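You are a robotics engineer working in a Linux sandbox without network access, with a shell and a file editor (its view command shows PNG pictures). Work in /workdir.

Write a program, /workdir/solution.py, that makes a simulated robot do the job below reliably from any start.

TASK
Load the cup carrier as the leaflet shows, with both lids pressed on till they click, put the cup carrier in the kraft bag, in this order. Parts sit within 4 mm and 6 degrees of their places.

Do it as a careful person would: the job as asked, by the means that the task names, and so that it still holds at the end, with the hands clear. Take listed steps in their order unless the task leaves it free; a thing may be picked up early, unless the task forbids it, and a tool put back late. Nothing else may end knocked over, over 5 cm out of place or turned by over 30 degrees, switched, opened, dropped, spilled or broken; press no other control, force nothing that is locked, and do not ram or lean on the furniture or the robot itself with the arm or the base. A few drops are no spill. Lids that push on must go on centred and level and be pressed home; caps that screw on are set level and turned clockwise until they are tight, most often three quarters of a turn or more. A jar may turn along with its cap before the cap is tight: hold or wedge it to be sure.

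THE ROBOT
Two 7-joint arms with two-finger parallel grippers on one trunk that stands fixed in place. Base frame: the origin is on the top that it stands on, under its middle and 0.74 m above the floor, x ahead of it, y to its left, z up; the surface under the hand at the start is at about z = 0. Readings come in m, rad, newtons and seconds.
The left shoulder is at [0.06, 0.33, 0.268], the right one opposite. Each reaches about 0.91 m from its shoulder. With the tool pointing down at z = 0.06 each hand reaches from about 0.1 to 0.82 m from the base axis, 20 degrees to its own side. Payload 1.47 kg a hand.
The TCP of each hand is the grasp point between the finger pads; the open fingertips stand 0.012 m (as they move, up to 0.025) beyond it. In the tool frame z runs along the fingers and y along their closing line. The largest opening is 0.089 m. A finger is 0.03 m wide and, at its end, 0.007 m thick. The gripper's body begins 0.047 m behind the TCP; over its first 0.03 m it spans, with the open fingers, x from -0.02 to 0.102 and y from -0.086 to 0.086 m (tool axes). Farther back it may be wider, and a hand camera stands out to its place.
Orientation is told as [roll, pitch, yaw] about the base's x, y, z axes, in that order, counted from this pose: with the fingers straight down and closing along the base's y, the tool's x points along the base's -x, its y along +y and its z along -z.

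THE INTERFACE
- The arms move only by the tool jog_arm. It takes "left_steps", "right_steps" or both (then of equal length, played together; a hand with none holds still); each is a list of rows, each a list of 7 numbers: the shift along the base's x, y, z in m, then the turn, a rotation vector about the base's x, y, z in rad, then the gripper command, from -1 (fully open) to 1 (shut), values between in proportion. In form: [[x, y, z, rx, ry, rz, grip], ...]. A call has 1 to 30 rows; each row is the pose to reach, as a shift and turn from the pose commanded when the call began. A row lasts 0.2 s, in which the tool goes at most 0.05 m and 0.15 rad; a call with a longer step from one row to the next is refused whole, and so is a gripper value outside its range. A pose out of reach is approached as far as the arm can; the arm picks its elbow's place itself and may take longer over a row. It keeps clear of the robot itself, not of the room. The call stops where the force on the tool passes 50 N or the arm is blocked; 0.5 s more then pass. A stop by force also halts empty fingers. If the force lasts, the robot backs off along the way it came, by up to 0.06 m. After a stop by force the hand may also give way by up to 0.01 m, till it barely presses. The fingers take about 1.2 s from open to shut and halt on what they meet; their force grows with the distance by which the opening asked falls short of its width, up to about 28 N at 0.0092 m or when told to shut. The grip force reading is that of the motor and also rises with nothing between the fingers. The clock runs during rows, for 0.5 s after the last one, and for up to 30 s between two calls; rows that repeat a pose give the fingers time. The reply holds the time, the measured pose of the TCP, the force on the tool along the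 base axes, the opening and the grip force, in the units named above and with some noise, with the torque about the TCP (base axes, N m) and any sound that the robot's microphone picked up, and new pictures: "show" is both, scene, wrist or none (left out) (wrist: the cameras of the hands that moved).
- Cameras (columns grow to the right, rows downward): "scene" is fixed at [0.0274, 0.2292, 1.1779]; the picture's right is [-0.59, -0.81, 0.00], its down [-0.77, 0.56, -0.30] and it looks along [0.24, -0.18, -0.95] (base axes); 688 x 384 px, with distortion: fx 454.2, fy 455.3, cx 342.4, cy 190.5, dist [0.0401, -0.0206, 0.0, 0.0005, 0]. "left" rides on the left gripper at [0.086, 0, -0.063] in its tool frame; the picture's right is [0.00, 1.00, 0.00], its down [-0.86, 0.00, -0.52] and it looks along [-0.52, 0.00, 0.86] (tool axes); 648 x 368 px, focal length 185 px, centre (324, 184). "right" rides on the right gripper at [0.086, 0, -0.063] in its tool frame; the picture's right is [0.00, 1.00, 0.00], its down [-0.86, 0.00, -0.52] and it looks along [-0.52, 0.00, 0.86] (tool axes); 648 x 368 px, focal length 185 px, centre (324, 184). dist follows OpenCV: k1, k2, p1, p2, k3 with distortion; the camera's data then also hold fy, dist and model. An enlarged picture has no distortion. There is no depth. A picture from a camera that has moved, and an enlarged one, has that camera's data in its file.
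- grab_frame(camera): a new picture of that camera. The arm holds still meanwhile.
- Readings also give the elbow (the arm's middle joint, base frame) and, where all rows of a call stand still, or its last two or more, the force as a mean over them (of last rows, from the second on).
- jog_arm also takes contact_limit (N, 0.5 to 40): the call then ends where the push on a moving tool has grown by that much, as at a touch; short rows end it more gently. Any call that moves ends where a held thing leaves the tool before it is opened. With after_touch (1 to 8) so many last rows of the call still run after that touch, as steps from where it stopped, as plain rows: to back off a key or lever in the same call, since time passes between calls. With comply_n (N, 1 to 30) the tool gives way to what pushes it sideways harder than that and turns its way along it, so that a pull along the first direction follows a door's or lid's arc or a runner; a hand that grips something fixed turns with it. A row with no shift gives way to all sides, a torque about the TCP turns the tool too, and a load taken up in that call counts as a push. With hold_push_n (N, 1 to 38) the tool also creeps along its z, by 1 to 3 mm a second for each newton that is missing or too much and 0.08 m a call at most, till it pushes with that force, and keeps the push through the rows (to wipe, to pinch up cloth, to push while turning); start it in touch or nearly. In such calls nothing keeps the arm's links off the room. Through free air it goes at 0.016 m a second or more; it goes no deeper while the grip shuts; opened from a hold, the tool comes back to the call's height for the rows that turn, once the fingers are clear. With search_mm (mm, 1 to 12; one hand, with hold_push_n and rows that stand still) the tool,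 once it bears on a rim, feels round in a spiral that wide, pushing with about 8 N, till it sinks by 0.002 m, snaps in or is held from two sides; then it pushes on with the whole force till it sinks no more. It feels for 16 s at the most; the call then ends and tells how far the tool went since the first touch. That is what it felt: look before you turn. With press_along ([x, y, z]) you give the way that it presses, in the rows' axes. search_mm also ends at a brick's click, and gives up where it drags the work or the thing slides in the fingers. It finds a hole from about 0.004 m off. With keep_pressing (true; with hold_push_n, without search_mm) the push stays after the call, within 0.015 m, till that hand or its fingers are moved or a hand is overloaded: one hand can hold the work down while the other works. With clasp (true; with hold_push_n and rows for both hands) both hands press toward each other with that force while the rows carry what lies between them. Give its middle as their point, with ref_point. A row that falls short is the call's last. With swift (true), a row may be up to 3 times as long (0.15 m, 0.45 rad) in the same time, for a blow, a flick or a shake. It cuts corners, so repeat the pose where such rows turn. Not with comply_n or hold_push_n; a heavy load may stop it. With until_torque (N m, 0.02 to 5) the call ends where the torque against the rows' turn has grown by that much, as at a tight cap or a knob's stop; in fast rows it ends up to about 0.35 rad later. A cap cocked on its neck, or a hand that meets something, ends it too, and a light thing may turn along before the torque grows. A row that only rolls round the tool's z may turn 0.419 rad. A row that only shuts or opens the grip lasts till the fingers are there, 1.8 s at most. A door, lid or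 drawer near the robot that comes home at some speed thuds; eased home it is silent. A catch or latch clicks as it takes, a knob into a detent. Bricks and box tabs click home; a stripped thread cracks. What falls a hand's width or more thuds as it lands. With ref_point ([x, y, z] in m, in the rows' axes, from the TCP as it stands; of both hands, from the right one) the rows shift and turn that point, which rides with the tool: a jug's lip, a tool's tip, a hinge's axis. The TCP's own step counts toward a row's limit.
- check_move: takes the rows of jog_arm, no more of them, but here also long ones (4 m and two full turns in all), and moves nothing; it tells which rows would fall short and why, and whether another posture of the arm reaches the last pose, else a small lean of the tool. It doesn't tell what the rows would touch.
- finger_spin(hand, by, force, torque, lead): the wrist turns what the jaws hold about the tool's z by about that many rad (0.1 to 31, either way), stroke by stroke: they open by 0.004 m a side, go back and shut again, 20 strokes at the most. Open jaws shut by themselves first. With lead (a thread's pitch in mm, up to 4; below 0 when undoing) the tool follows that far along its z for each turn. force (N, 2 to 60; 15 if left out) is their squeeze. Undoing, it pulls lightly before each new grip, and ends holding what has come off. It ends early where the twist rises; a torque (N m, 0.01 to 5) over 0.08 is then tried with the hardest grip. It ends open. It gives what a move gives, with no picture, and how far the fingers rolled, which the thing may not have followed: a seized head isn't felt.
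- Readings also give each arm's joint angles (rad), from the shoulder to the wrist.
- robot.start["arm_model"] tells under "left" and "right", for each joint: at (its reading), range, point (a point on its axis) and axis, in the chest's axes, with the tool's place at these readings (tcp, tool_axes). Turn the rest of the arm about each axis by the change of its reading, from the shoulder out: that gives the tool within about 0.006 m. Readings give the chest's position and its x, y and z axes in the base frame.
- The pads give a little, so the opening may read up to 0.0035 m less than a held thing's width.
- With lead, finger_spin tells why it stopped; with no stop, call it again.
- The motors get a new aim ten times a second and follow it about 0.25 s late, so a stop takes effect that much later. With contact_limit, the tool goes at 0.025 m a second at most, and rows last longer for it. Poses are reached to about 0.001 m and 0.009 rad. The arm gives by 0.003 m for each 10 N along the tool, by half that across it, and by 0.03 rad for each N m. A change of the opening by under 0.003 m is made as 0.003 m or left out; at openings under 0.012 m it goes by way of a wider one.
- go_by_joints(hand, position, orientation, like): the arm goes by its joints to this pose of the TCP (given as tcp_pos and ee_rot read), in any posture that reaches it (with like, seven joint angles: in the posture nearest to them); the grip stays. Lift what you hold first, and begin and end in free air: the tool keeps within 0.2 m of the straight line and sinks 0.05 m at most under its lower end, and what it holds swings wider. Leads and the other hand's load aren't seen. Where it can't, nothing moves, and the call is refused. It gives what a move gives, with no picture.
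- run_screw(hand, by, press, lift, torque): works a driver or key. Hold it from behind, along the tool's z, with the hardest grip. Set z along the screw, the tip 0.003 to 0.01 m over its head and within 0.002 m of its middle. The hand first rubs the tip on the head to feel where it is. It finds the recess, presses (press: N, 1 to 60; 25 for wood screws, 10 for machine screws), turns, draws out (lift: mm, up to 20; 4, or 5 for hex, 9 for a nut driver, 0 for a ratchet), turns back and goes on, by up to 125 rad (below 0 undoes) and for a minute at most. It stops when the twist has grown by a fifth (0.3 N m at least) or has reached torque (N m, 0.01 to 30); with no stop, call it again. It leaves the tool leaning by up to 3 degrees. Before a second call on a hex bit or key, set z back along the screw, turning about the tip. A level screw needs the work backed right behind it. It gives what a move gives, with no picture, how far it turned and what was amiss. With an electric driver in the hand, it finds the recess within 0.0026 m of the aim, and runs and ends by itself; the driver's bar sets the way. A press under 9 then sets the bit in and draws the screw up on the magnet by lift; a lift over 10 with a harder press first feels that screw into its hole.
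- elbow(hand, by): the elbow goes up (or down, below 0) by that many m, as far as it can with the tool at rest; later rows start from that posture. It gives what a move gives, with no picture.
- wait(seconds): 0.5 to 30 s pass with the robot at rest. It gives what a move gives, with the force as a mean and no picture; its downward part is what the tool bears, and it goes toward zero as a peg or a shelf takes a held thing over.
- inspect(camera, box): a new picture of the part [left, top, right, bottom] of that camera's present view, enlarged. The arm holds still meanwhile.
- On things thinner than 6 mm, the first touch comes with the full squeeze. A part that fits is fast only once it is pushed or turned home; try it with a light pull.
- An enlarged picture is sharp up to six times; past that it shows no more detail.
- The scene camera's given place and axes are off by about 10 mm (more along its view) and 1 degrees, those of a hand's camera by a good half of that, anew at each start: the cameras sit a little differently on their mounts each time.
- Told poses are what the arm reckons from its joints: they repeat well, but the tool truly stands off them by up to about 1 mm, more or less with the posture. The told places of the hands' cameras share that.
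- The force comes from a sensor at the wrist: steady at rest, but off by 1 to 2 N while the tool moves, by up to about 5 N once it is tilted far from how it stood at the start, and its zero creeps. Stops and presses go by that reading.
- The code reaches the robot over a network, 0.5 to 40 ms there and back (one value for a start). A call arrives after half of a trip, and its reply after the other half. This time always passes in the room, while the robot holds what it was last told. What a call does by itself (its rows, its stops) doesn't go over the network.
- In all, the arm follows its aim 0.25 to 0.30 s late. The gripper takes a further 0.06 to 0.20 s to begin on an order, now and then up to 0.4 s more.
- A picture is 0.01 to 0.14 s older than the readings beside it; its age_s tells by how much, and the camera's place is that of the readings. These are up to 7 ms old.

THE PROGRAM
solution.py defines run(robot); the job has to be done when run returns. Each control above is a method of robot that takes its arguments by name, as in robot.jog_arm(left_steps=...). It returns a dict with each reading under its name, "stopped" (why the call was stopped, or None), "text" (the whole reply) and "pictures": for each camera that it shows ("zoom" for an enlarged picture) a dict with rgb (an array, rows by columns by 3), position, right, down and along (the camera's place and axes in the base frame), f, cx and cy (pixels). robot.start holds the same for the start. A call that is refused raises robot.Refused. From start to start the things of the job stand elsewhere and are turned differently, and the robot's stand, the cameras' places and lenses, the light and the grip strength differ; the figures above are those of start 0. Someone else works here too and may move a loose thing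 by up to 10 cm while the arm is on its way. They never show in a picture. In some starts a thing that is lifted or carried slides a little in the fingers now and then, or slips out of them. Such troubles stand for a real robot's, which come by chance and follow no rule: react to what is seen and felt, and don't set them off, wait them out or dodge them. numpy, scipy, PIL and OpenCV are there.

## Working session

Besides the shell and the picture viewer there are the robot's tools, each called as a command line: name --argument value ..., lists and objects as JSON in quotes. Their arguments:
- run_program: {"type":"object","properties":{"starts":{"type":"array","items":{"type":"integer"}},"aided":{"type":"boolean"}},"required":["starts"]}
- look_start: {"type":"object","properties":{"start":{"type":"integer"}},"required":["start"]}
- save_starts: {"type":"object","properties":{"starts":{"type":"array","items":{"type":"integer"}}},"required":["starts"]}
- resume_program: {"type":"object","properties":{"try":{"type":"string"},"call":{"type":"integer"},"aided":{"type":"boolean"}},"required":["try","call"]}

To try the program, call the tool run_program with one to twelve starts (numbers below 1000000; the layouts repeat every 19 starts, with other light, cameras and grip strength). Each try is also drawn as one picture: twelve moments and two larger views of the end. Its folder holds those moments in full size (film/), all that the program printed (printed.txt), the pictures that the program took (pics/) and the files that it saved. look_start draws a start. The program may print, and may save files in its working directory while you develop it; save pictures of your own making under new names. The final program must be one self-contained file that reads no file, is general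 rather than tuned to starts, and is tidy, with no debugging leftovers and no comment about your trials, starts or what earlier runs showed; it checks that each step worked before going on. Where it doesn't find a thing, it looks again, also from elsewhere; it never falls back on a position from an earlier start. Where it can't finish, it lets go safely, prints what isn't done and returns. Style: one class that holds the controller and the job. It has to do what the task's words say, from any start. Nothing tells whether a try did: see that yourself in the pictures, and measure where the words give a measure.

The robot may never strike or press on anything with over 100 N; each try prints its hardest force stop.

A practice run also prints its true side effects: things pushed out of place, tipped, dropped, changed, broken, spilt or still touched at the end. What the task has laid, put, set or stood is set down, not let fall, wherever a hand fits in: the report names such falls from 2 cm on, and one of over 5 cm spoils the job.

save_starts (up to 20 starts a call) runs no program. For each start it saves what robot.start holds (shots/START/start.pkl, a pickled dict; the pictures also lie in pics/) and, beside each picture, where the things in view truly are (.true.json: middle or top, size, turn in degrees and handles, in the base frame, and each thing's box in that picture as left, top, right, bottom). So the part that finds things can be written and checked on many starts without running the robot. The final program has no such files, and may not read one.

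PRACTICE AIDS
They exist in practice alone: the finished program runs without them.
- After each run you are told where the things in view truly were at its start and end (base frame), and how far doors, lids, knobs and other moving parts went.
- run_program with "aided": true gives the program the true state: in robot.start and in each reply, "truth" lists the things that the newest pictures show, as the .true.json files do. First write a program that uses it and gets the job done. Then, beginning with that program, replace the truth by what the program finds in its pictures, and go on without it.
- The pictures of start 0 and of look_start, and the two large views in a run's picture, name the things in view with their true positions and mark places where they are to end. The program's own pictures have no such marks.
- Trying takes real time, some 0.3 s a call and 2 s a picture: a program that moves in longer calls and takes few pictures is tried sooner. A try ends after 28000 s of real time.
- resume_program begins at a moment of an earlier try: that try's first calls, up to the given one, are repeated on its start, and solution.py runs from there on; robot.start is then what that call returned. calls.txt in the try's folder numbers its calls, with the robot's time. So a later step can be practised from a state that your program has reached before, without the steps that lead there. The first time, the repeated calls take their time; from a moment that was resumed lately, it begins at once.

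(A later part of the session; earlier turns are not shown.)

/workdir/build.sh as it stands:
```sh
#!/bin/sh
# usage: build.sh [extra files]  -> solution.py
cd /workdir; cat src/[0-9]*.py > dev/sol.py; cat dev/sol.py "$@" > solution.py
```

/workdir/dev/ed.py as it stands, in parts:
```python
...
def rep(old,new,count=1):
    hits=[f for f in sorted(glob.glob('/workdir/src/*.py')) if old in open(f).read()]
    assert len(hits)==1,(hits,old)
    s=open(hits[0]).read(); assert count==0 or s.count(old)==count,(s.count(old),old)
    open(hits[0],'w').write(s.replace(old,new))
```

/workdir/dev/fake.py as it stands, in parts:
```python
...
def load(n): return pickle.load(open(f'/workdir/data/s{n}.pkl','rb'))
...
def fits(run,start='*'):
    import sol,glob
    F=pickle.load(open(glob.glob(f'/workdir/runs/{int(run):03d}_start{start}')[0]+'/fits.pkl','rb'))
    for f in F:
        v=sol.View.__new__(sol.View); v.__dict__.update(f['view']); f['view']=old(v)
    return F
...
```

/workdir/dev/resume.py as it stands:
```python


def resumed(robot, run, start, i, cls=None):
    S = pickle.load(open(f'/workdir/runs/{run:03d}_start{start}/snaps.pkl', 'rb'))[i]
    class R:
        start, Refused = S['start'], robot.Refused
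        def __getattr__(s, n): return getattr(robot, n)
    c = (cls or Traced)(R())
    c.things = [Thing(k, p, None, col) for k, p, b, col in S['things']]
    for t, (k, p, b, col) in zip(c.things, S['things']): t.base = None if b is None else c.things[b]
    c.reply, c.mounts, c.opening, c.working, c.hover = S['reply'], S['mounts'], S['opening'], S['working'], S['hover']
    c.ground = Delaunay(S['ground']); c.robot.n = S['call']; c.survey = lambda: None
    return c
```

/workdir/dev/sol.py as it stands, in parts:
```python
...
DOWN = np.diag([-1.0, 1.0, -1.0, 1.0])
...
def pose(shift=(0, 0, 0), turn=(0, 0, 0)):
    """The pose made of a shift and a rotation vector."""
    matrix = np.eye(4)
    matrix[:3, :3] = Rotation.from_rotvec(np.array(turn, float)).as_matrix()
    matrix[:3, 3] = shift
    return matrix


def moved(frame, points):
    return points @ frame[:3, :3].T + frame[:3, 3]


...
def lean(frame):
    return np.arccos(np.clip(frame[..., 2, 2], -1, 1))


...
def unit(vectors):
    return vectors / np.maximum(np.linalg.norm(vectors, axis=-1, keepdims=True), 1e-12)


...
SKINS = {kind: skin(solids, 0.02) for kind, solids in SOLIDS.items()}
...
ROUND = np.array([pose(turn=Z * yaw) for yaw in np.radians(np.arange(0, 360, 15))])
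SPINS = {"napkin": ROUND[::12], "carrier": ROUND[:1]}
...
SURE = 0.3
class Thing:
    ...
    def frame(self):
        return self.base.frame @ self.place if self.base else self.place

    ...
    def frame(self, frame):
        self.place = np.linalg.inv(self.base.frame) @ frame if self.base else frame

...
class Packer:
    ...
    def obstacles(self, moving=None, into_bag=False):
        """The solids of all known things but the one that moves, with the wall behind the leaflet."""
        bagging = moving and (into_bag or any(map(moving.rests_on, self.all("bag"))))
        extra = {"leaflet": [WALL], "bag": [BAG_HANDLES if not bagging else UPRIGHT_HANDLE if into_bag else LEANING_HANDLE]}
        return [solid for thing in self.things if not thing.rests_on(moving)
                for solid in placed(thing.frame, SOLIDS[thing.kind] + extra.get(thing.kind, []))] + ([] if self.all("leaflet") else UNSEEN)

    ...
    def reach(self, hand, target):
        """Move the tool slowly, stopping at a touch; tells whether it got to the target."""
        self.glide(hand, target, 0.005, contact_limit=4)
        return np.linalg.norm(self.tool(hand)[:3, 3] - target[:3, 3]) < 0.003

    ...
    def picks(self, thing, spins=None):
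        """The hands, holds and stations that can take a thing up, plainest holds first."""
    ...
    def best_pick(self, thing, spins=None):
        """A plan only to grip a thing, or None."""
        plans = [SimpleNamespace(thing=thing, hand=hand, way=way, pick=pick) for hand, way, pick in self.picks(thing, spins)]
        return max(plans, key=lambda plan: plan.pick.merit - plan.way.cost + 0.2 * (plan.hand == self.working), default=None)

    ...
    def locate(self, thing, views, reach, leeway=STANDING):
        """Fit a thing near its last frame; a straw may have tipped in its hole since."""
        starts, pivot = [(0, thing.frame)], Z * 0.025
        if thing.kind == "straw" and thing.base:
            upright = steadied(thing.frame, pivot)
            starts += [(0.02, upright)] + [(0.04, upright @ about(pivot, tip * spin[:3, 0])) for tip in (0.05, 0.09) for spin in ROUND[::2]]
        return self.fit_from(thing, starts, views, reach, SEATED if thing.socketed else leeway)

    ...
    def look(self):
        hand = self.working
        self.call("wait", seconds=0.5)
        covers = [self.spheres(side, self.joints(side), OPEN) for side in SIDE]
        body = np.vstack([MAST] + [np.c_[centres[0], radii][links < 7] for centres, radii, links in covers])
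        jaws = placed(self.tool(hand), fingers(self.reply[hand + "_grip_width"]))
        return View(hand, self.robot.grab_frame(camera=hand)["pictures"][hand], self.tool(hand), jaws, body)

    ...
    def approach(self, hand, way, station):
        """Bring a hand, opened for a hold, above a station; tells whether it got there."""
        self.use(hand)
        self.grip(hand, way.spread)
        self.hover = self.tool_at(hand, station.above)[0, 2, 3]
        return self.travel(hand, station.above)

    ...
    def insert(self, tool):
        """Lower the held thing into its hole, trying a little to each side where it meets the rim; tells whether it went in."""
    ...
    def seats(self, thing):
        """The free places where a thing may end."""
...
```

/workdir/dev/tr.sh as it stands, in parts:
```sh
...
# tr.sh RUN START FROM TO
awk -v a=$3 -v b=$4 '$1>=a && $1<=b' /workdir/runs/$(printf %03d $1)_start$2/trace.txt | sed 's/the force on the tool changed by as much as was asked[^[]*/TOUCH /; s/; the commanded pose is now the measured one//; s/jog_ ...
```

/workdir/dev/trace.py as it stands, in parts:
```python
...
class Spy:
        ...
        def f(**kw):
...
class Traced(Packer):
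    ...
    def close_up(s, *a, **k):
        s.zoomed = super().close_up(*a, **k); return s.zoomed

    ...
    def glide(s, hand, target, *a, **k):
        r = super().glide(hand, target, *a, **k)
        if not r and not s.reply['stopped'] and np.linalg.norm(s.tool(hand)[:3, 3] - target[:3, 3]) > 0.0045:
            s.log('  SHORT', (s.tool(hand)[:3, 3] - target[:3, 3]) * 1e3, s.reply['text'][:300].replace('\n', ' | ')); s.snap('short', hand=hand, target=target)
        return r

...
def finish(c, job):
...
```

resume_program --try "056_start124" --call 353 --aided true

```text
start 124: the program ran to its end; ended at 543 s after 38 calls; force stops 0; side effects: none; picture: runs/057_start124/film.png
truly, at the start (base frame, m): cup carrier middle [0.189, -0.148, 0.089], turned 74.0 degrees; black tea cup middle [0.345, -0.001, 0.058], turned 6.0 degrees; syrup vial middle [0.166, 0.313, 0.035], turned 154.0 degrees; green tea cup middle [0.413, 0.236, 0.058], turned 28.0 degrees; syrup vial middle [0.106, 0.05, 0.035], turned 164.0 degrees; paper-wrapped straw middle [0.293, 0.249, 0.08], turned -85.0 degrees; paper-wrapped straw middle [0.243, 0.245, 0.08], turned -85.0 degrees; napkin bundle middle [0.168, 0.238, 0.05], turned -175.0 degrees; sip lid middle [0.326, 0.11, 0.01], turned 15.0 degrees; sip lid middle [0.396, 0.383, 0.01], turned -28.0 degrees; kraft bag middle [0.259, -0.41, 0.075]
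truly, at the end (base frame, m): cup carrier middle [0.269, -0.41, 0.089], turned -91.0 degrees; black tea cup middle [0.251, -0.358, 0.07], turned 50.0 degrees; syrup vial middle [0.306, -0.361, 0.047], turned 168.0 degrees; green tea cup middle [0.251, -0.463, 0.07], turned 42.0 degrees; syrup vial middle [0.305, -0.459, 0.047], turned 65.0 degrees; paper-wrapped straw middle [0.305, -0.335, 0.087], turned -90.0 degrees; paper-wrapped straw middle [0.305, -0.491, 0.087], turned 44.0 degrees; napkin bundle middle [0.307, -0.409, 0.057], turned -90.0 degrees; sip lid middle [0.251, -0.358, 0.132], turned 75.0 degrees; sip lid middle [0.251, -0.463, 0.132], turned 166.0 degrees; kraft bag middle [0.256, -0.411, 0.071]
21 [0. 0. 6.] [0. 0. 0.] F [-0.3, 0.2, -5.7] c 0 s [0, 0] [1.03, -0.97, 0.1, 2.95, -0.24, 1.12, -1.67]
30 [  0.   0. 186.] [0. 0. 0.] F [-0.3, -0.2, -5.9] c 0 s [4, 0] [1.02, -0.92, 0.09, 2.39, -0.22, 1.6, -1.8]
30 [ -0.   0. 120.] [ 0. -0.  0.] F [-0.5, -0.1, -5.8] c 0 s [4, 0] [0.99, -0.74, 0.1, 1.93, -0.24, 1.87, -1.87]
30 [  91. -106.  -10.] [  0.  -0. -82.] F [-0.3, 0.1, -6.7] c 0 s [4, 2] [0.49, -0.5, 0.04, 1.77, -0.25, 2.04, -1.01]
30 [  16. -149.  -11.] [  0.   0. -82.] F [0.2, 0.1, -6.3] c 0 s [5, 1] [0.05, -0.34, -0.2, 1.65, -0.12, 2.13, -0.18]
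18 [ -0.   0. -54.] [-0. -0. -0.] F [-0.1, 0.1, -6.5] c 0 s [5, 2] [0.04, -0.42, -0.2, 1.88, -0.13, 1.97, -0.16]
27 [-75.   0.  29.] [-0.  0. -0.] F [-0.1, 0.0, -6.8] c 0 s [5, 1] [0.02, -0.61, -0.18, 1.92, -0.16, 2.12, -0.17]
15 [  9.   0. -95.] [ 0. -1. -0.] F [-0.3, -0.2, -6.4] c 0 s [5, 1] [0.01, -0.7, -0.2, 2.26, -0.17, 1.87, -0.14]
30 [   1.   -0. -172.] [-0. -0. -0.] F [0.1, 0.0, -6.0] c 1 s [5, 1] [-0.0, -0.69, -0.28, 2.73, -0.23, 1.37, -0.1]
2 [0. 0. 0.] [0. 0. 0.] F [0.0, -0.3, 0.0] c 0 s [5, 0] [-0.0, -0.69, -0.28, 2.73, -0.23, 1.37, -0.1]
```

```bash
cd /workdir && cat > /tmp/e1.py <<'E'
import sys; sys.path.insert(0,'dev')
from ed import rep
rep('''        """Look closely at a straw in its hole; tells whether it stands upright. If not, pinch it along its lean."""
        seat = min(self.seats(straw), key=lambda seat: np.linalg.norm(seat.place[:3, 3] - straw.place[:3, 3]))
        leaning, straw.place = straw.place, seat.place
        plan = self.best_pick(straw, ROUND[np.abs(ROUND[:, :2, 1] @ leaning[:2, 2]) > 0.95 * lean(leaning) - 0.002])
        straw.place, upright = leaning, False
        if plan and self.approach(plan.hand, plan.way, plan.pick):
            hand, tool = plan.hand, plan.pick.tool
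            seen = self.locate(straw, [self.close_up(self.look(), moved(seat.frame, SKINS["straw"]), 30)], 0.004) > SURE + 0.1
            upright = seen and lean(straw.frame) < 0.04
            aligned = seen and not upright and abs(unit(straw.frame[:2, 2]) @ tool[:2, 1]) > 0.8
            if aligned and self.glide(hand, pose(Z * 0.04) @ tool, 0.02) and self.reach(hand, tool):
                self.grip(hand, 0)
                self.grip(hand, plan.way.spread)
''','''        """Look closely at a straw in its hole; tells whether it stands upright. If not, pinch it as it leans and right it."""
        seat = min(self.seats(straw), key=lambda seat: np.linalg.norm(seat.place[:3, 3] - straw.place[:3, 3]))
        straw.place, upright = seat.place, False
        plan = self.best_pick(straw)
        if plan and self.approach(plan.hand, plan.way, plan.pick):
            hand, tool, top = plan.hand, plan.pick.tool, plan.way.point
            seen = self.locate(straw, [self.close_up(self.look(), moved(seat.frame, SKINS["straw"]), 30)], 0.004) > SURE + 0.1
            upright = seen and lean(straw.frame) < 0.04
            leaning = pose(moved(straw.frame, top), np.cross(Z, straw.frame[:3, 2])) @ pose(-moved(seat.frame, top)) @ tool
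            if seen and not upright and self.glide(hand, pose(Z * 0.04) @ leaning, 0.02) and self.reach(hand, leaning):
                self.grip(hand, 0)
                self.glide(hand, tool, 0.003)
                self.grip(hand, plan.way.spread)
            elif not upright:
                self.failures.append((hand, tool))
''')
E
cat dev/ed.py; python3 /tmp/e1.py; cat > /tmp/x8.py <<'E'


class Watch(Traced):
    def straighten(s, straw):
        r = super().straighten(straw)
        T = s.robot.grab_frame(camera=s.working)['truth']
        print(r, [(t['centre'], t['tilt']) for t in T if 'paper' in t['name'] or t['name'] in ('cup carrier', 'kraft bag')], round(np.degrees(lean(s.tool(s.working) @ DOWN))))
        return r
    def grip(s, hand, opening):
        r = super().grip(hand, opening); print('  grip', r, s.reply[hand + '_contact_force']); return r


def run(robot):
    run_, start, i = map(int, open('/tmp/which').read().split())
    c = resumed(robot, run_, start, i, Watch); finish(c, c.work)
E
echo 56 127 15 > /tmp/which; ./build.sh dev/trace.py dev/resume.py /tmp/x8.py; grep -n "best_pick\|spins" src/*.py | cut -c1-170
```

```text
import glob
def rep(old,new,count=1):
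    hits=[f for f in sorted(glob.glob('/workdir/src/*.py')) if old in open(f).read()]
    assert len(hits)==1,(hits,old)
    s=open(hits[0]).read(); assert count==0 or s.count(old)==count,(s.count(old),old)
    open(hits[0],'w').write(s.replace(old,new))
src/40_plan.py:57:    def picks(self, thing, spins=None):
src/40_plan.py:60:        spins = SPINS.get(thing.kind, ROUND) if spins is None else spins
src/40_plan.py:62:            spins = np.concatenate([spins, spins @ about(Z * REVERSIBLE[thing.kind] / 2, X * np.pi)])
src/40_plan.py:63:        frames = steadied(thing.frame, HOLDS[thing.kind][0].point) @ spins
src/40_plan.py:74:    def best_pick(self, thing, spins=None):
src/40_plan.py:76:        plans = [SimpleNamespace(thing=thing, hand=hand, way=way, pick=pick) for hand, way, pick in self.picks(thing, spins)]
src/40_plan.py:79:    def plan(self, thing, seats, picks, spins=None):
src/40_plan.py:82:        spins = SPINS.get(thing.kind, ROUND) if spins is None else spins
src/40_plan.py:89:                    place = self.station(hand, thing, seat.frame @ spins, way, way.width + RELEASE, solids, seat.entry)
src/40_plan.py:110:        spins, probes = ROUND[:1], np.array([(0, 0, 0.01, 0.06), (0, 0, 0.2, 0.08)])
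src/40_plan.py:112:            spins, probes = ROUND, np.array([(x, y, 0.01, 0.03) for x in np.linspace(-0.08, 0.08, 6) for y in (-0.04, 0, 0.04)]
src/40_plan.py:114:        frames = np.array([pose(point) @ spins for point in grid]).reshape(-1, 4, 4)
src/70_job.py:188:        plan = self.best_pick(straw)
src/70_job.py:264:        plan = (self.held or self.best_pick(thing)) if overturned else self.next_move(part)
```

resume_program --try "056_start127" --call 440 --aided true

```text
start 127: the program ran to its end; ended at 684 s after 12 calls; force stops 0; side effects: none; picture: runs/058_start127/film.png
truly, at the start (base frame, m): cup carrier middle [0.264, 0.013, 0.089], turned -171.0 degrees; black tea cup middle [0.386, 0.186, 0.058], turned -62.0 degrees; syrup vial middle [0.12, 0.574, 0.035], turned 135.0 degrees; green tea cup middle [0.26, 0.252, 0.058], turned -32.0 degrees; syrup vial middle [0.381, 0.425, 0.035], turned 130.0 degrees; paper-wrapped straw middle [0.287, 0.444, 0.08], turned -69.0 degrees; paper-wrapped straw middle [0.241, 0.426, 0.08], turned -69.0 degrees; napkin bundle middle [0.17, 0.399, 0.05], turned -159.0 degrees; sip lid middle [0.061, 0.158, 0.01], turned 154.0 degrees; sip lid middle [0.233, 0.561, 0.01], turned -73.0 degrees; kraft bag middle [0.259, -0.21, 0.075]
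truly, at the end (base frame, m): cup carrier middle [0.265, -0.208, 0.089], turned -90.0 degrees; black tea cup middle [0.248, -0.156, 0.07], turned -32.0 degrees; syrup vial middle [0.303, -0.258, 0.047], turned -30.0 degrees; green tea cup middle [0.247, -0.259, 0.07], turned -16.0 degrees; syrup vial middle [0.302, -0.159, 0.047], turned -140.0 degrees; paper-wrapped straw middle [0.302, -0.128, 0.087], turned 60.0 degrees; paper-wrapped straw middle [0.302, -0.289, 0.087], turned -105.0 degrees; napkin bundle middle [0.302, -0.208, 0.057], turned 90.0 degrees; sip lid middle [0.247, -0.259, 0.132], turned -85.0 degrees; sip lid middle [0.248, -0.156, 0.132], turned 90.0 degrees; kraft bag middle [0.257, -0.211, 0.071]
  grip 0.0439 [-0.4, -0.5, -0.3]
  grip 0.0095 [-0.1, -0.1, -0.2]
  grip 0.0436 [-0.1, -0.2, -0.1]
Traceback (most recent call last):
  File "solution.py", line 1586, in <genexpr>
    return all([any(self.straighten(straw) for _ in range(7)) for straw in self.all("straw")])
                    ~~~~~~~~~~~~~~~^^^^^^^
  File "solution.py", line 1898, in straighten
    print(r, [(t['centre'], t['tilt']) for t in T if 'paper' in t['name'] or t['name'] in ('cup carrier', 'kraft bag')], round(np.degrees(lean(s.tool(s.working) @ DOWN))))
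                            ~^^^^^^^^
KeyError: 'tilt'
```

```bash
cd /workdir && cat > /tmp/x8.py <<'E'


class Watch(Traced):
    def show(s, tag):
        T = s.robot.grab_frame(camera=s.working)['truth']
        print(tag, [((np.array(t['centre']) * 1e3).round().astype(int).tolist(), t.get('tilt')) for t in T if 'paper' in t['name'] or t['name'] in ('cup carrier', 'kraft bag')], round(np.degrees(lean(s.tool(s.working) @ DOWN))), s.reply[s.working + '_contact_force'], s.tool(s.working)[:3, 3] * 1e3)
    def straighten(s, straw):
        r = super().straighten(straw); s.show(r)
        return r
    def grip(s, hand, opening):
        s.show('before'); r = super().grip(hand, opening); s.show('grip %.3f' % r); return r


def run(robot):
    run_, start, i = map(int, open('/tmp/which').read().split())
    c = resumed(robot, run_, start, i, Watch); finish(c, c.work)
E
./build.sh dev/trace.py dev/resume.py /tmp/x8.py
```

```text
(no output)
```

resume_program --try "056_start127" --call 440 --aided true

```text
start 127: the program ran to its end; ended at 706 s after 36 calls; force stops 0; side effects: none; picture: runs/059_start127/film.png
truly, at the start (base frame, m): cup carrier middle [0.264, 0.013, 0.089], turned -171.0 degrees; black tea cup middle [0.386, 0.186, 0.058], turned -62.0 degrees; syrup vial middle [0.12, 0.574, 0.035], turned 135.0 degrees; green tea cup middle [0.26, 0.252, 0.058], turned -32.0 degrees; syrup vial middle [0.381, 0.425, 0.035], turned 130.0 degrees; paper-wrapped straw middle [0.287, 0.444, 0.08], turned -69.0 degrees; paper-wrapped straw middle [0.241, 0.426, 0.08], turned -69.0 degrees; napkin bundle middle [0.17, 0.399, 0.05], turned -159.0 degrees; sip lid middle [0.061, 0.158, 0.01], turned 154.0 degrees; sip lid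 middle [0.233, 0.561, 0.01], turned -73.0 degrees; kraft bag middle [0.259, -0.21, 0.075]
truly, at the end (base frame, m): cup carrier middle [0.267, -0.21, 0.089], turned -90.0 degrees; black tea cup middle [0.249, -0.158, 0.07], turned -32.0 degrees; syrup vial middle [0.304, -0.259, 0.047], turned -30.0 degrees; green tea cup middle [0.249, -0.261, 0.07], turned -16.0 degrees; syrup vial middle [0.304, -0.161, 0.047], turned -140.0 degrees; paper-wrapped straw middle [0.304, -0.13, 0.087], turned 60.0 degrees; paper-wrapped straw middle [0.302, -0.29, 0.087], turned -105.0 degrees; napkin bundle middle [0.303, -0.21, 0.057], turned 90.0 degrees; sip lid middle [0.249, -0.261, 0.132], turned -85.0 degrees; sip lid middle [0.249, -0.158, 0.132], turned 90.0 degrees; kraft bag middle [0.258, -0.211, 0.071]
before [([268, -210, 89], 0), ([304, -130, 87], 0), ([310, -290, 87], 5), ([258, -211, 70], None)] 17 [-0.5, -0.3, -0.2] [ 250.4 -210.4  465.3]
grip 0.044 [([268, -210, 89], 0), ([304, -130, 87], 0), ([310, -290, 87], 5), ([258, -211, 70], None)] 17 [-0.5, -0.5, -0.3] [ 250.4 -210.2  465.1]
before [([268, -210, 89], 0), ([304, -130, 87], 0), ([310, -290, 87], 5), ([258, -211, 70], None)] 13 [-0.2, -0.1, -0.1] [ 317.7 -290.5  169.2]
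grip 0.009 [([268, -210, 89], 0), ([304, -130, 87], 0), ([310, -290, 87], 5), ([258, -211, 70], None)] 13 [-0.3, -0.1, -0.1] [ 317.7 -290.5  169.2]
before [([267, -210, 89], 0), ([304, -130, 87], 0), ([303, -290, 87], 1), ([257, -211, 71], None)] 9 [-0.1, -0.3, -0.3] [ 304.1 -289.7  169.4]
grip 0.044 [([267, -210, 89], 0), ([304, -130, 87], 0), ([302, -290, 87], 0), ([258, -211, 71], None)] 9 [-0.1, -0.2, -0.3] [ 304.1 -289.8  169.3]
False [([267, -210, 89], 0), ([304, -130, 87], 0), ([302, -290, 87], 0), ([258, -211, 71], None)] 8 [0.0, 0.1, -0.4] [ 304.4 -290.3  347.5]
before [([267, -210, 89], 0), ([304, -130, 87], 0), ([302, -290, 87], 0), ([258, -211, 71], None)] 8 [0.0, 0.1, -0.4] [ 304.4 -290.3  347.5]
grip 0.044 [([267, -210, 89], 0), ([304, -130, 87], 0), ([302, -290, 87], 0), ([258, -211, 71], None)] 9 [0.1, 0.0, -0.4] [ 304.3 -290.1  347.1]
True [([267, -210, 89], 0), ([304, -130, 87], 0), ([302, -290, 87], 0), ([258, -211, 71], None)] 9 [0.2, 0.1, -0.3] [ 304.3 -290.1  347.1]
before [([267, -210, 89], 0), ([304, -130, 87], 0), ([302, -290, 87], 0), ([258, -211, 71], None)] 9 [0.2, 0.1, -0.3] [ 304.3 -290.1  347.1]
grip 0.044 [([267, -210, 89], 0), ([304, -130, 87], 0), ([302, -290, 87], 0), ([258, -211, 71], None)] 9 [0.1, 0.0, -0.5] [ 304.3 -290.1  347.1]
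True [([267, -210, 89], 0), ([304, -130, 87], 0), ([302, -290, 87], 0), ([258, -211, 71], None)] 9 [-0.2, -0.2, -0.2] [ 304.8 -130.9  346.7]
```

View /workdir/start0/pics/000_scene.png

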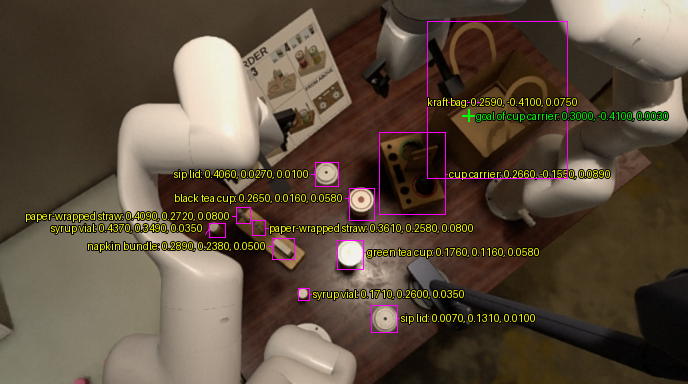

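View /workdir/runs/056_start124/film.png

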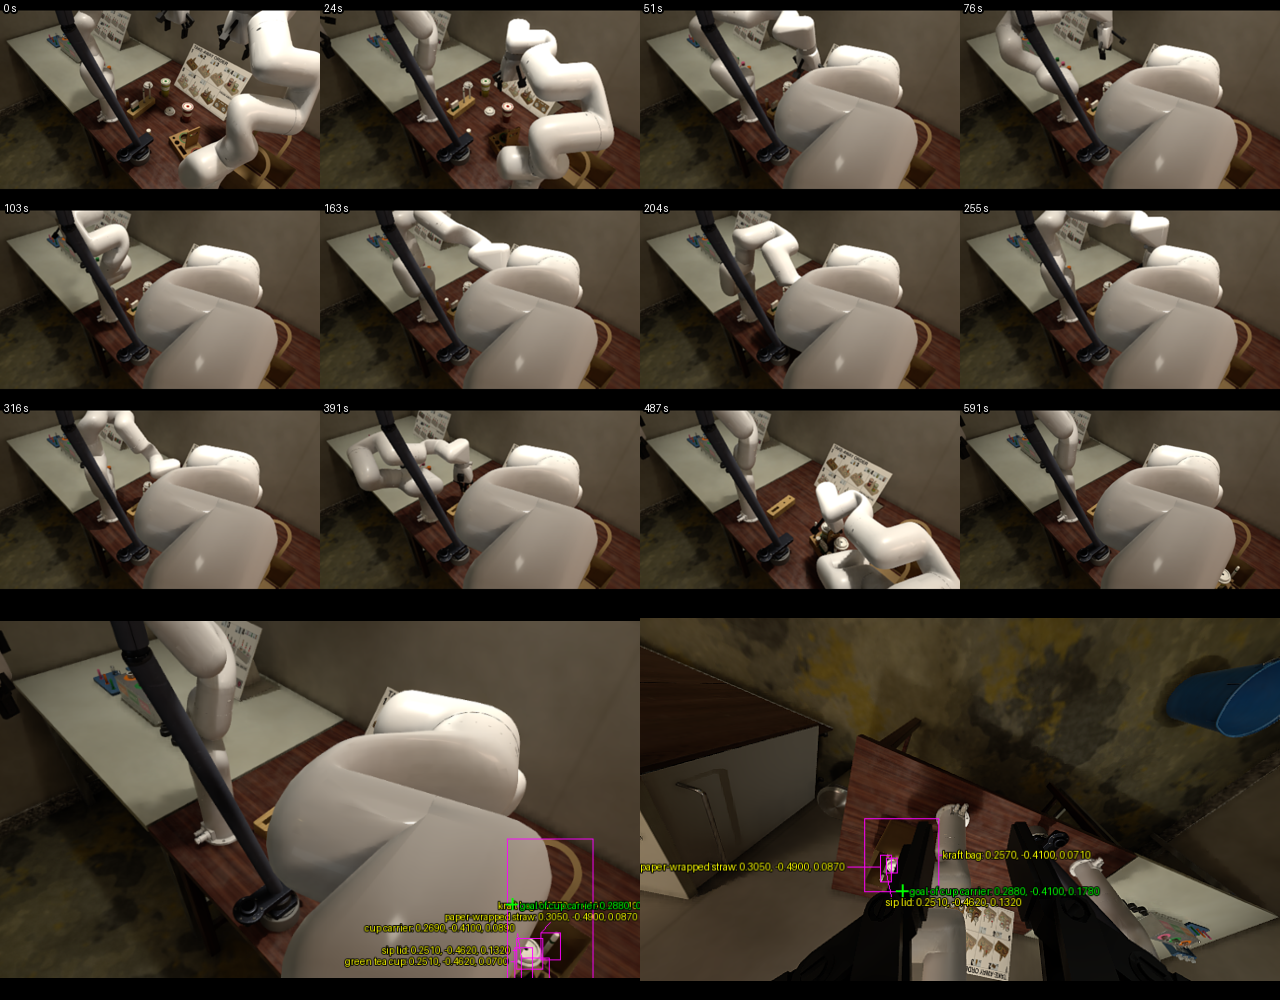

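```bash
cd /workdir && for s in 128 126 124 133; do grep -A9 "TAKE carrier.*bag" runs/056_start$s/trace.txt | sed 's/the force on the tool changed by as much as was asked[^[]*/TOUCH /' | cut -c1-170; done; cat > /tmp/t31.py <<'E'
import pickle,sys,numpy as np
np.set_printoptions(precision=1,suppress=True)
for s in (124,125,126,127,128,129,130,133,135,136):
    F=pickle.load(open(f'runs/056_start{s}/fits.pkl','rb'))
    print(s,[(f['call'],round(f['q'],2),(f['after'][:2,3]*1e3).round(1).tolist(), round(np.degrees(np.arctan2(f['after'][1,0],f['after'][0,0])),1)) for f in F if f['kind']=='bag'][-3:])
E
python3 /tmp/t31.py
```

```text
 355   471 TAKE carrier right lean 17 margins 1.00 0.90 [ 147.4 -124.4   -0. ] -> bag
 364   488    fit#120 zoom carrier q 0.71 n 121 d [-0.1  0.1 -0.3] [-0.  -0.   0.1] err [ 0.4 -0.6 -0.8] tilt 0.0/0
 368   491    fit#122 zoom carrier q 0.65 n 114 d [-0.2 -0.  -0.5] [0.  0.  0.1] err [-0.  -0.7 -1. ] tilt 0.0/0
 372   506 PUT carrier bag width 0.0060
 379   531    fit#123 HELD carrier q 0.61 d [ 0.1 -0.  -0.1] [ 0. -0.  0.] err [-0.1  0.3  0.2] tilt 0.1/0
 381   542    jog_arm stopped in row 27 (right hand): TOUCH [] [ 251.2 -410.6  183. ] [0.3, 0.1, -6.4] 0.006
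 386   547    fit#125 zoom carrier q 0.64 n 124 d [-3.8 -0.7 -2.6] [-0.  0. -0.] err [ 0.8 -0.3 -2.1] tilt 0.0/0
 386   547   done [ 8.7 -0.7  1. ] lean 0.0
 386   547   snap#12 straighten
 391   554    fit#126 multi straw q 0.69 err [-0.9  0.   1.5] tilt 4.4/5
 512   705 TAKE carrier right lean 17 margins 1.00 0.90 [ 342.9 -200.2    0. ] -> bag
 517   709    fit#154 zoom carrier q 0.58 n 116 d [-0.   0.5  0.3] [ 0. -0.  0.] err [ 1.4  0.  -0.2] tilt 0.0/0
 521   713    fit#156 zoom carrier q 0.61 n 108 d [-0.1 -0.3  0.3] [ 0.  -0.  -0.5] err [ 0.6 -0.4 -0.2] tilt 0.0/0
 525   728 PUT carrier bag width 0.0061
 532   752    fit#157 HELD carrier q 0.64 d [-0.2  0.4  0.4] [-0.  -0.2 -0.1] err [ 1.2  0.8 -0.4] tilt 0.7/1
 534   764    jog_arm stopped in row 28 (right hand): TOUCH [] [ 254.  -508.4  181.1] [0.2, -0.9, -6.5] 0.0061
 539   769    fit#159 zoom carrier q 0.59 n 118 d [-2.9 -0.6 -2.1] [-0.   0.  -0.7] err [ 3.1 -0.3 -1.6] tilt 0.0/0
 539   769   done [ 9.6 -0.6  1. ] lean 0.0
 539   769   snap#17 straighten
 544   775    fit#160 multi straw q 0.71 err [ 3.2 -0.2  1.6] tilt 0.4/0
 353   468 TAKE carrier right lean 17 margins 1.00 0.90 [ 192.7 -151.4   -0. ] -> bag
 358   476    fit#115 zoom carrier q 0.64 n 104 d [-0.4  0.2 -0.1] [ 0.  -0.  -0.3] err [ 0.3  0.3 -0.6] tilt 0.0/0
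 362   479    fit#118 zoom carrier q 0.72 n 119 d [-0.1  0.3 -0.3] [-0.  -0.  -0.1] err [ 0.1  0.6 -0.8] tilt 0.0/0
 366   494 PUT carrier bag width 0.0060
 374   525    fit#119 HELD carrier q 0.63 d [ 2.1  0.2 -0.2] [-0.1 -0.5 -0.1] err [ 1.8 -0.5  0.1] tilt 0.3/0
 376   537    jog_arm stopped in row 30 (right hand): TOUCH [] [ 250.1 -409.3  175.5] [0.3, 0.0, -6.0] 0.006
 381   542    fit#121 zoom carrier q 0.52 n 96 d [ 1.  -0.3  0.5] [-0.  -0.   0.3] err [ 1.1 -0.1  1. ] tilt 0.0/0
 381   542   done [12.9 -0.3  1. ] lean 0.0
 381   542   snap#12 straighten
 386   548    fit#122 multi straw q 0.86 err [ 1.8 -0.1  1. ] tilt 4.4/5
 380   506 TAKE carrier right lean 17 margins 1.00 0.90 [ 266.5 -154.9   -0. ] -> bag
 389   523    fit#132 zoom carrier q 0.67 n 108 d [ 0.   0.1 -0.2] [-0.  -0.  -0.2] err [-0.1 -0.9 -0.7] tilt 0.0/0
 393   526    fit#135 zoom carrier q 0.63 n 97 d [ 0.1 -0.2 -0.1] [0.  0.  0.1] err [-0.1 -0.8 -0.6] tilt 0.0/0
 397   542 PUT carrier bag width 0.0060
 404   566    fit#136 HELD carrier q 0.55 d [1.8 0.2 0.1] [ 0.1 -0.8 -0. ] err [ 0.6  0.2 -1.4] tilt 1.0/0
 411   584    fit#138 zoom carrier q 0.52 n 91 d [ 2.9 -1.1 -2.7] [0.  0.  0.1] err [ 1.5 -0.1 -2.2] tilt 0.0/0
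 411   584   done [15.3 -1.2  1. ] lean 0.0
 411   584   snap#14 straighten
 416   589    fit#139 multi straw q 0.65 err [ 0.3 -0.4  0.8] tilt 0.4/0
 416   589 STRAIGHTEN True 5 calls
124 [(357, 0.69, [256.8, -410.3], np.float64(-0.4)), (361, 0.64, [257.2, -412.2], np.float64(0.3)), (380, 0.68, [256.4, -410.1], np.float64(0.3))]
125 [(390, 0.57, [255.9, -210.7], np.float64(0.9)), (394, 0.65, [258.2, -213.1], np.float64(-0.2)), (412, 0.73, [257.1, -212.2], np.float64(0.2))]
126 [(131, 0.59, [258.2, -507.6], np.float64(0.0)), (135, 0.53, [260.2, -511.5], np.float64(0.7)), (538, 0.54, [261.2, -507.4], np.float64(-0.0))]
127 [(364, 0.73, [257.1, -210.7], np.float64(-0.4)), (417, 0.66, [256.6, -210.4], np.float64(-0.9)), (439, 0.66, [256.9, -210.8], np.float64(-0.0))]
128 [(314, 0.74, [254.5, -410.2], np.float64(0.4)), (385, 0.6, [258.2, -410.6], np.float64(-0.2))]
129 [(353, 0.64, [258.4, -208.0], np.float64(0.0)), (357, 0.71, [258.4, -208.8], np.float64(0.2)), (375, 0.6, [257.6, -211.1], np.float64(0.4))]
130 [(385, 0.56, [252.8, -110.8], np.float64(0.3)), (389, 0.83, [255.4, -112.0], np.float64(-0.1)), (407, 0.61, [248.9, -109.2], np.float64(0.2))]
133 [(388, 0.59, [255.6, -410.1], np.float64(-0.1)), (392, 0.6, [258.2, -412.2], np.float64(-1.1)), (410, 0.57, [254.9, -407.9], np.float64(0.1))]
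135 [(337, 0.75, [257.1, -110.4], np.float64(-0.0)), (405, 0.62, [256.2, -110.8], np.float64(0.4)), (427, 0.75, [256.1, -111.6], np.float64(0.3))]
136 [(306, 0.76, [256.9, -109.2], np.float64(-0.3)), (399, 0.63, [256.0, -108.5], np.float64(0.1)), (421, 0.7, [257.7, -111.9], np.float64(0.6))]
```

```bash
cd /workdir && cat > /tmp/e2.py <<'E'
import sys; sys.path.insert(0,'dev')
from ed import rep
rep('''    def picks(self, thing, spins=None):
        """The hands, holds and stations that can take a thing up, plainest holds first."""
        solids = self.obstacles(thing)
        spins = SPINS.get(thing.kind, ROUND) if spins is None else spins
''','''    def picks(self, thing):
        """The hands, holds and stations that can take a thing up, plainest holds first."""
        solids, spins = self.obstacles(thing), SPINS.get(thing.kind, ROUND)
''')
rep('def best_pick(self, thing, spins=None):','def best_pick(self, thing):')
rep('in self.picks(thing, spins)]','in self.picks(thing)]')
rep('for _ in range(7)) for straw','for _ in range(5)) for straw')
E
python3 /tmp/e2.py; ./build.sh dev/trace.py
```

```text
(no output)
```

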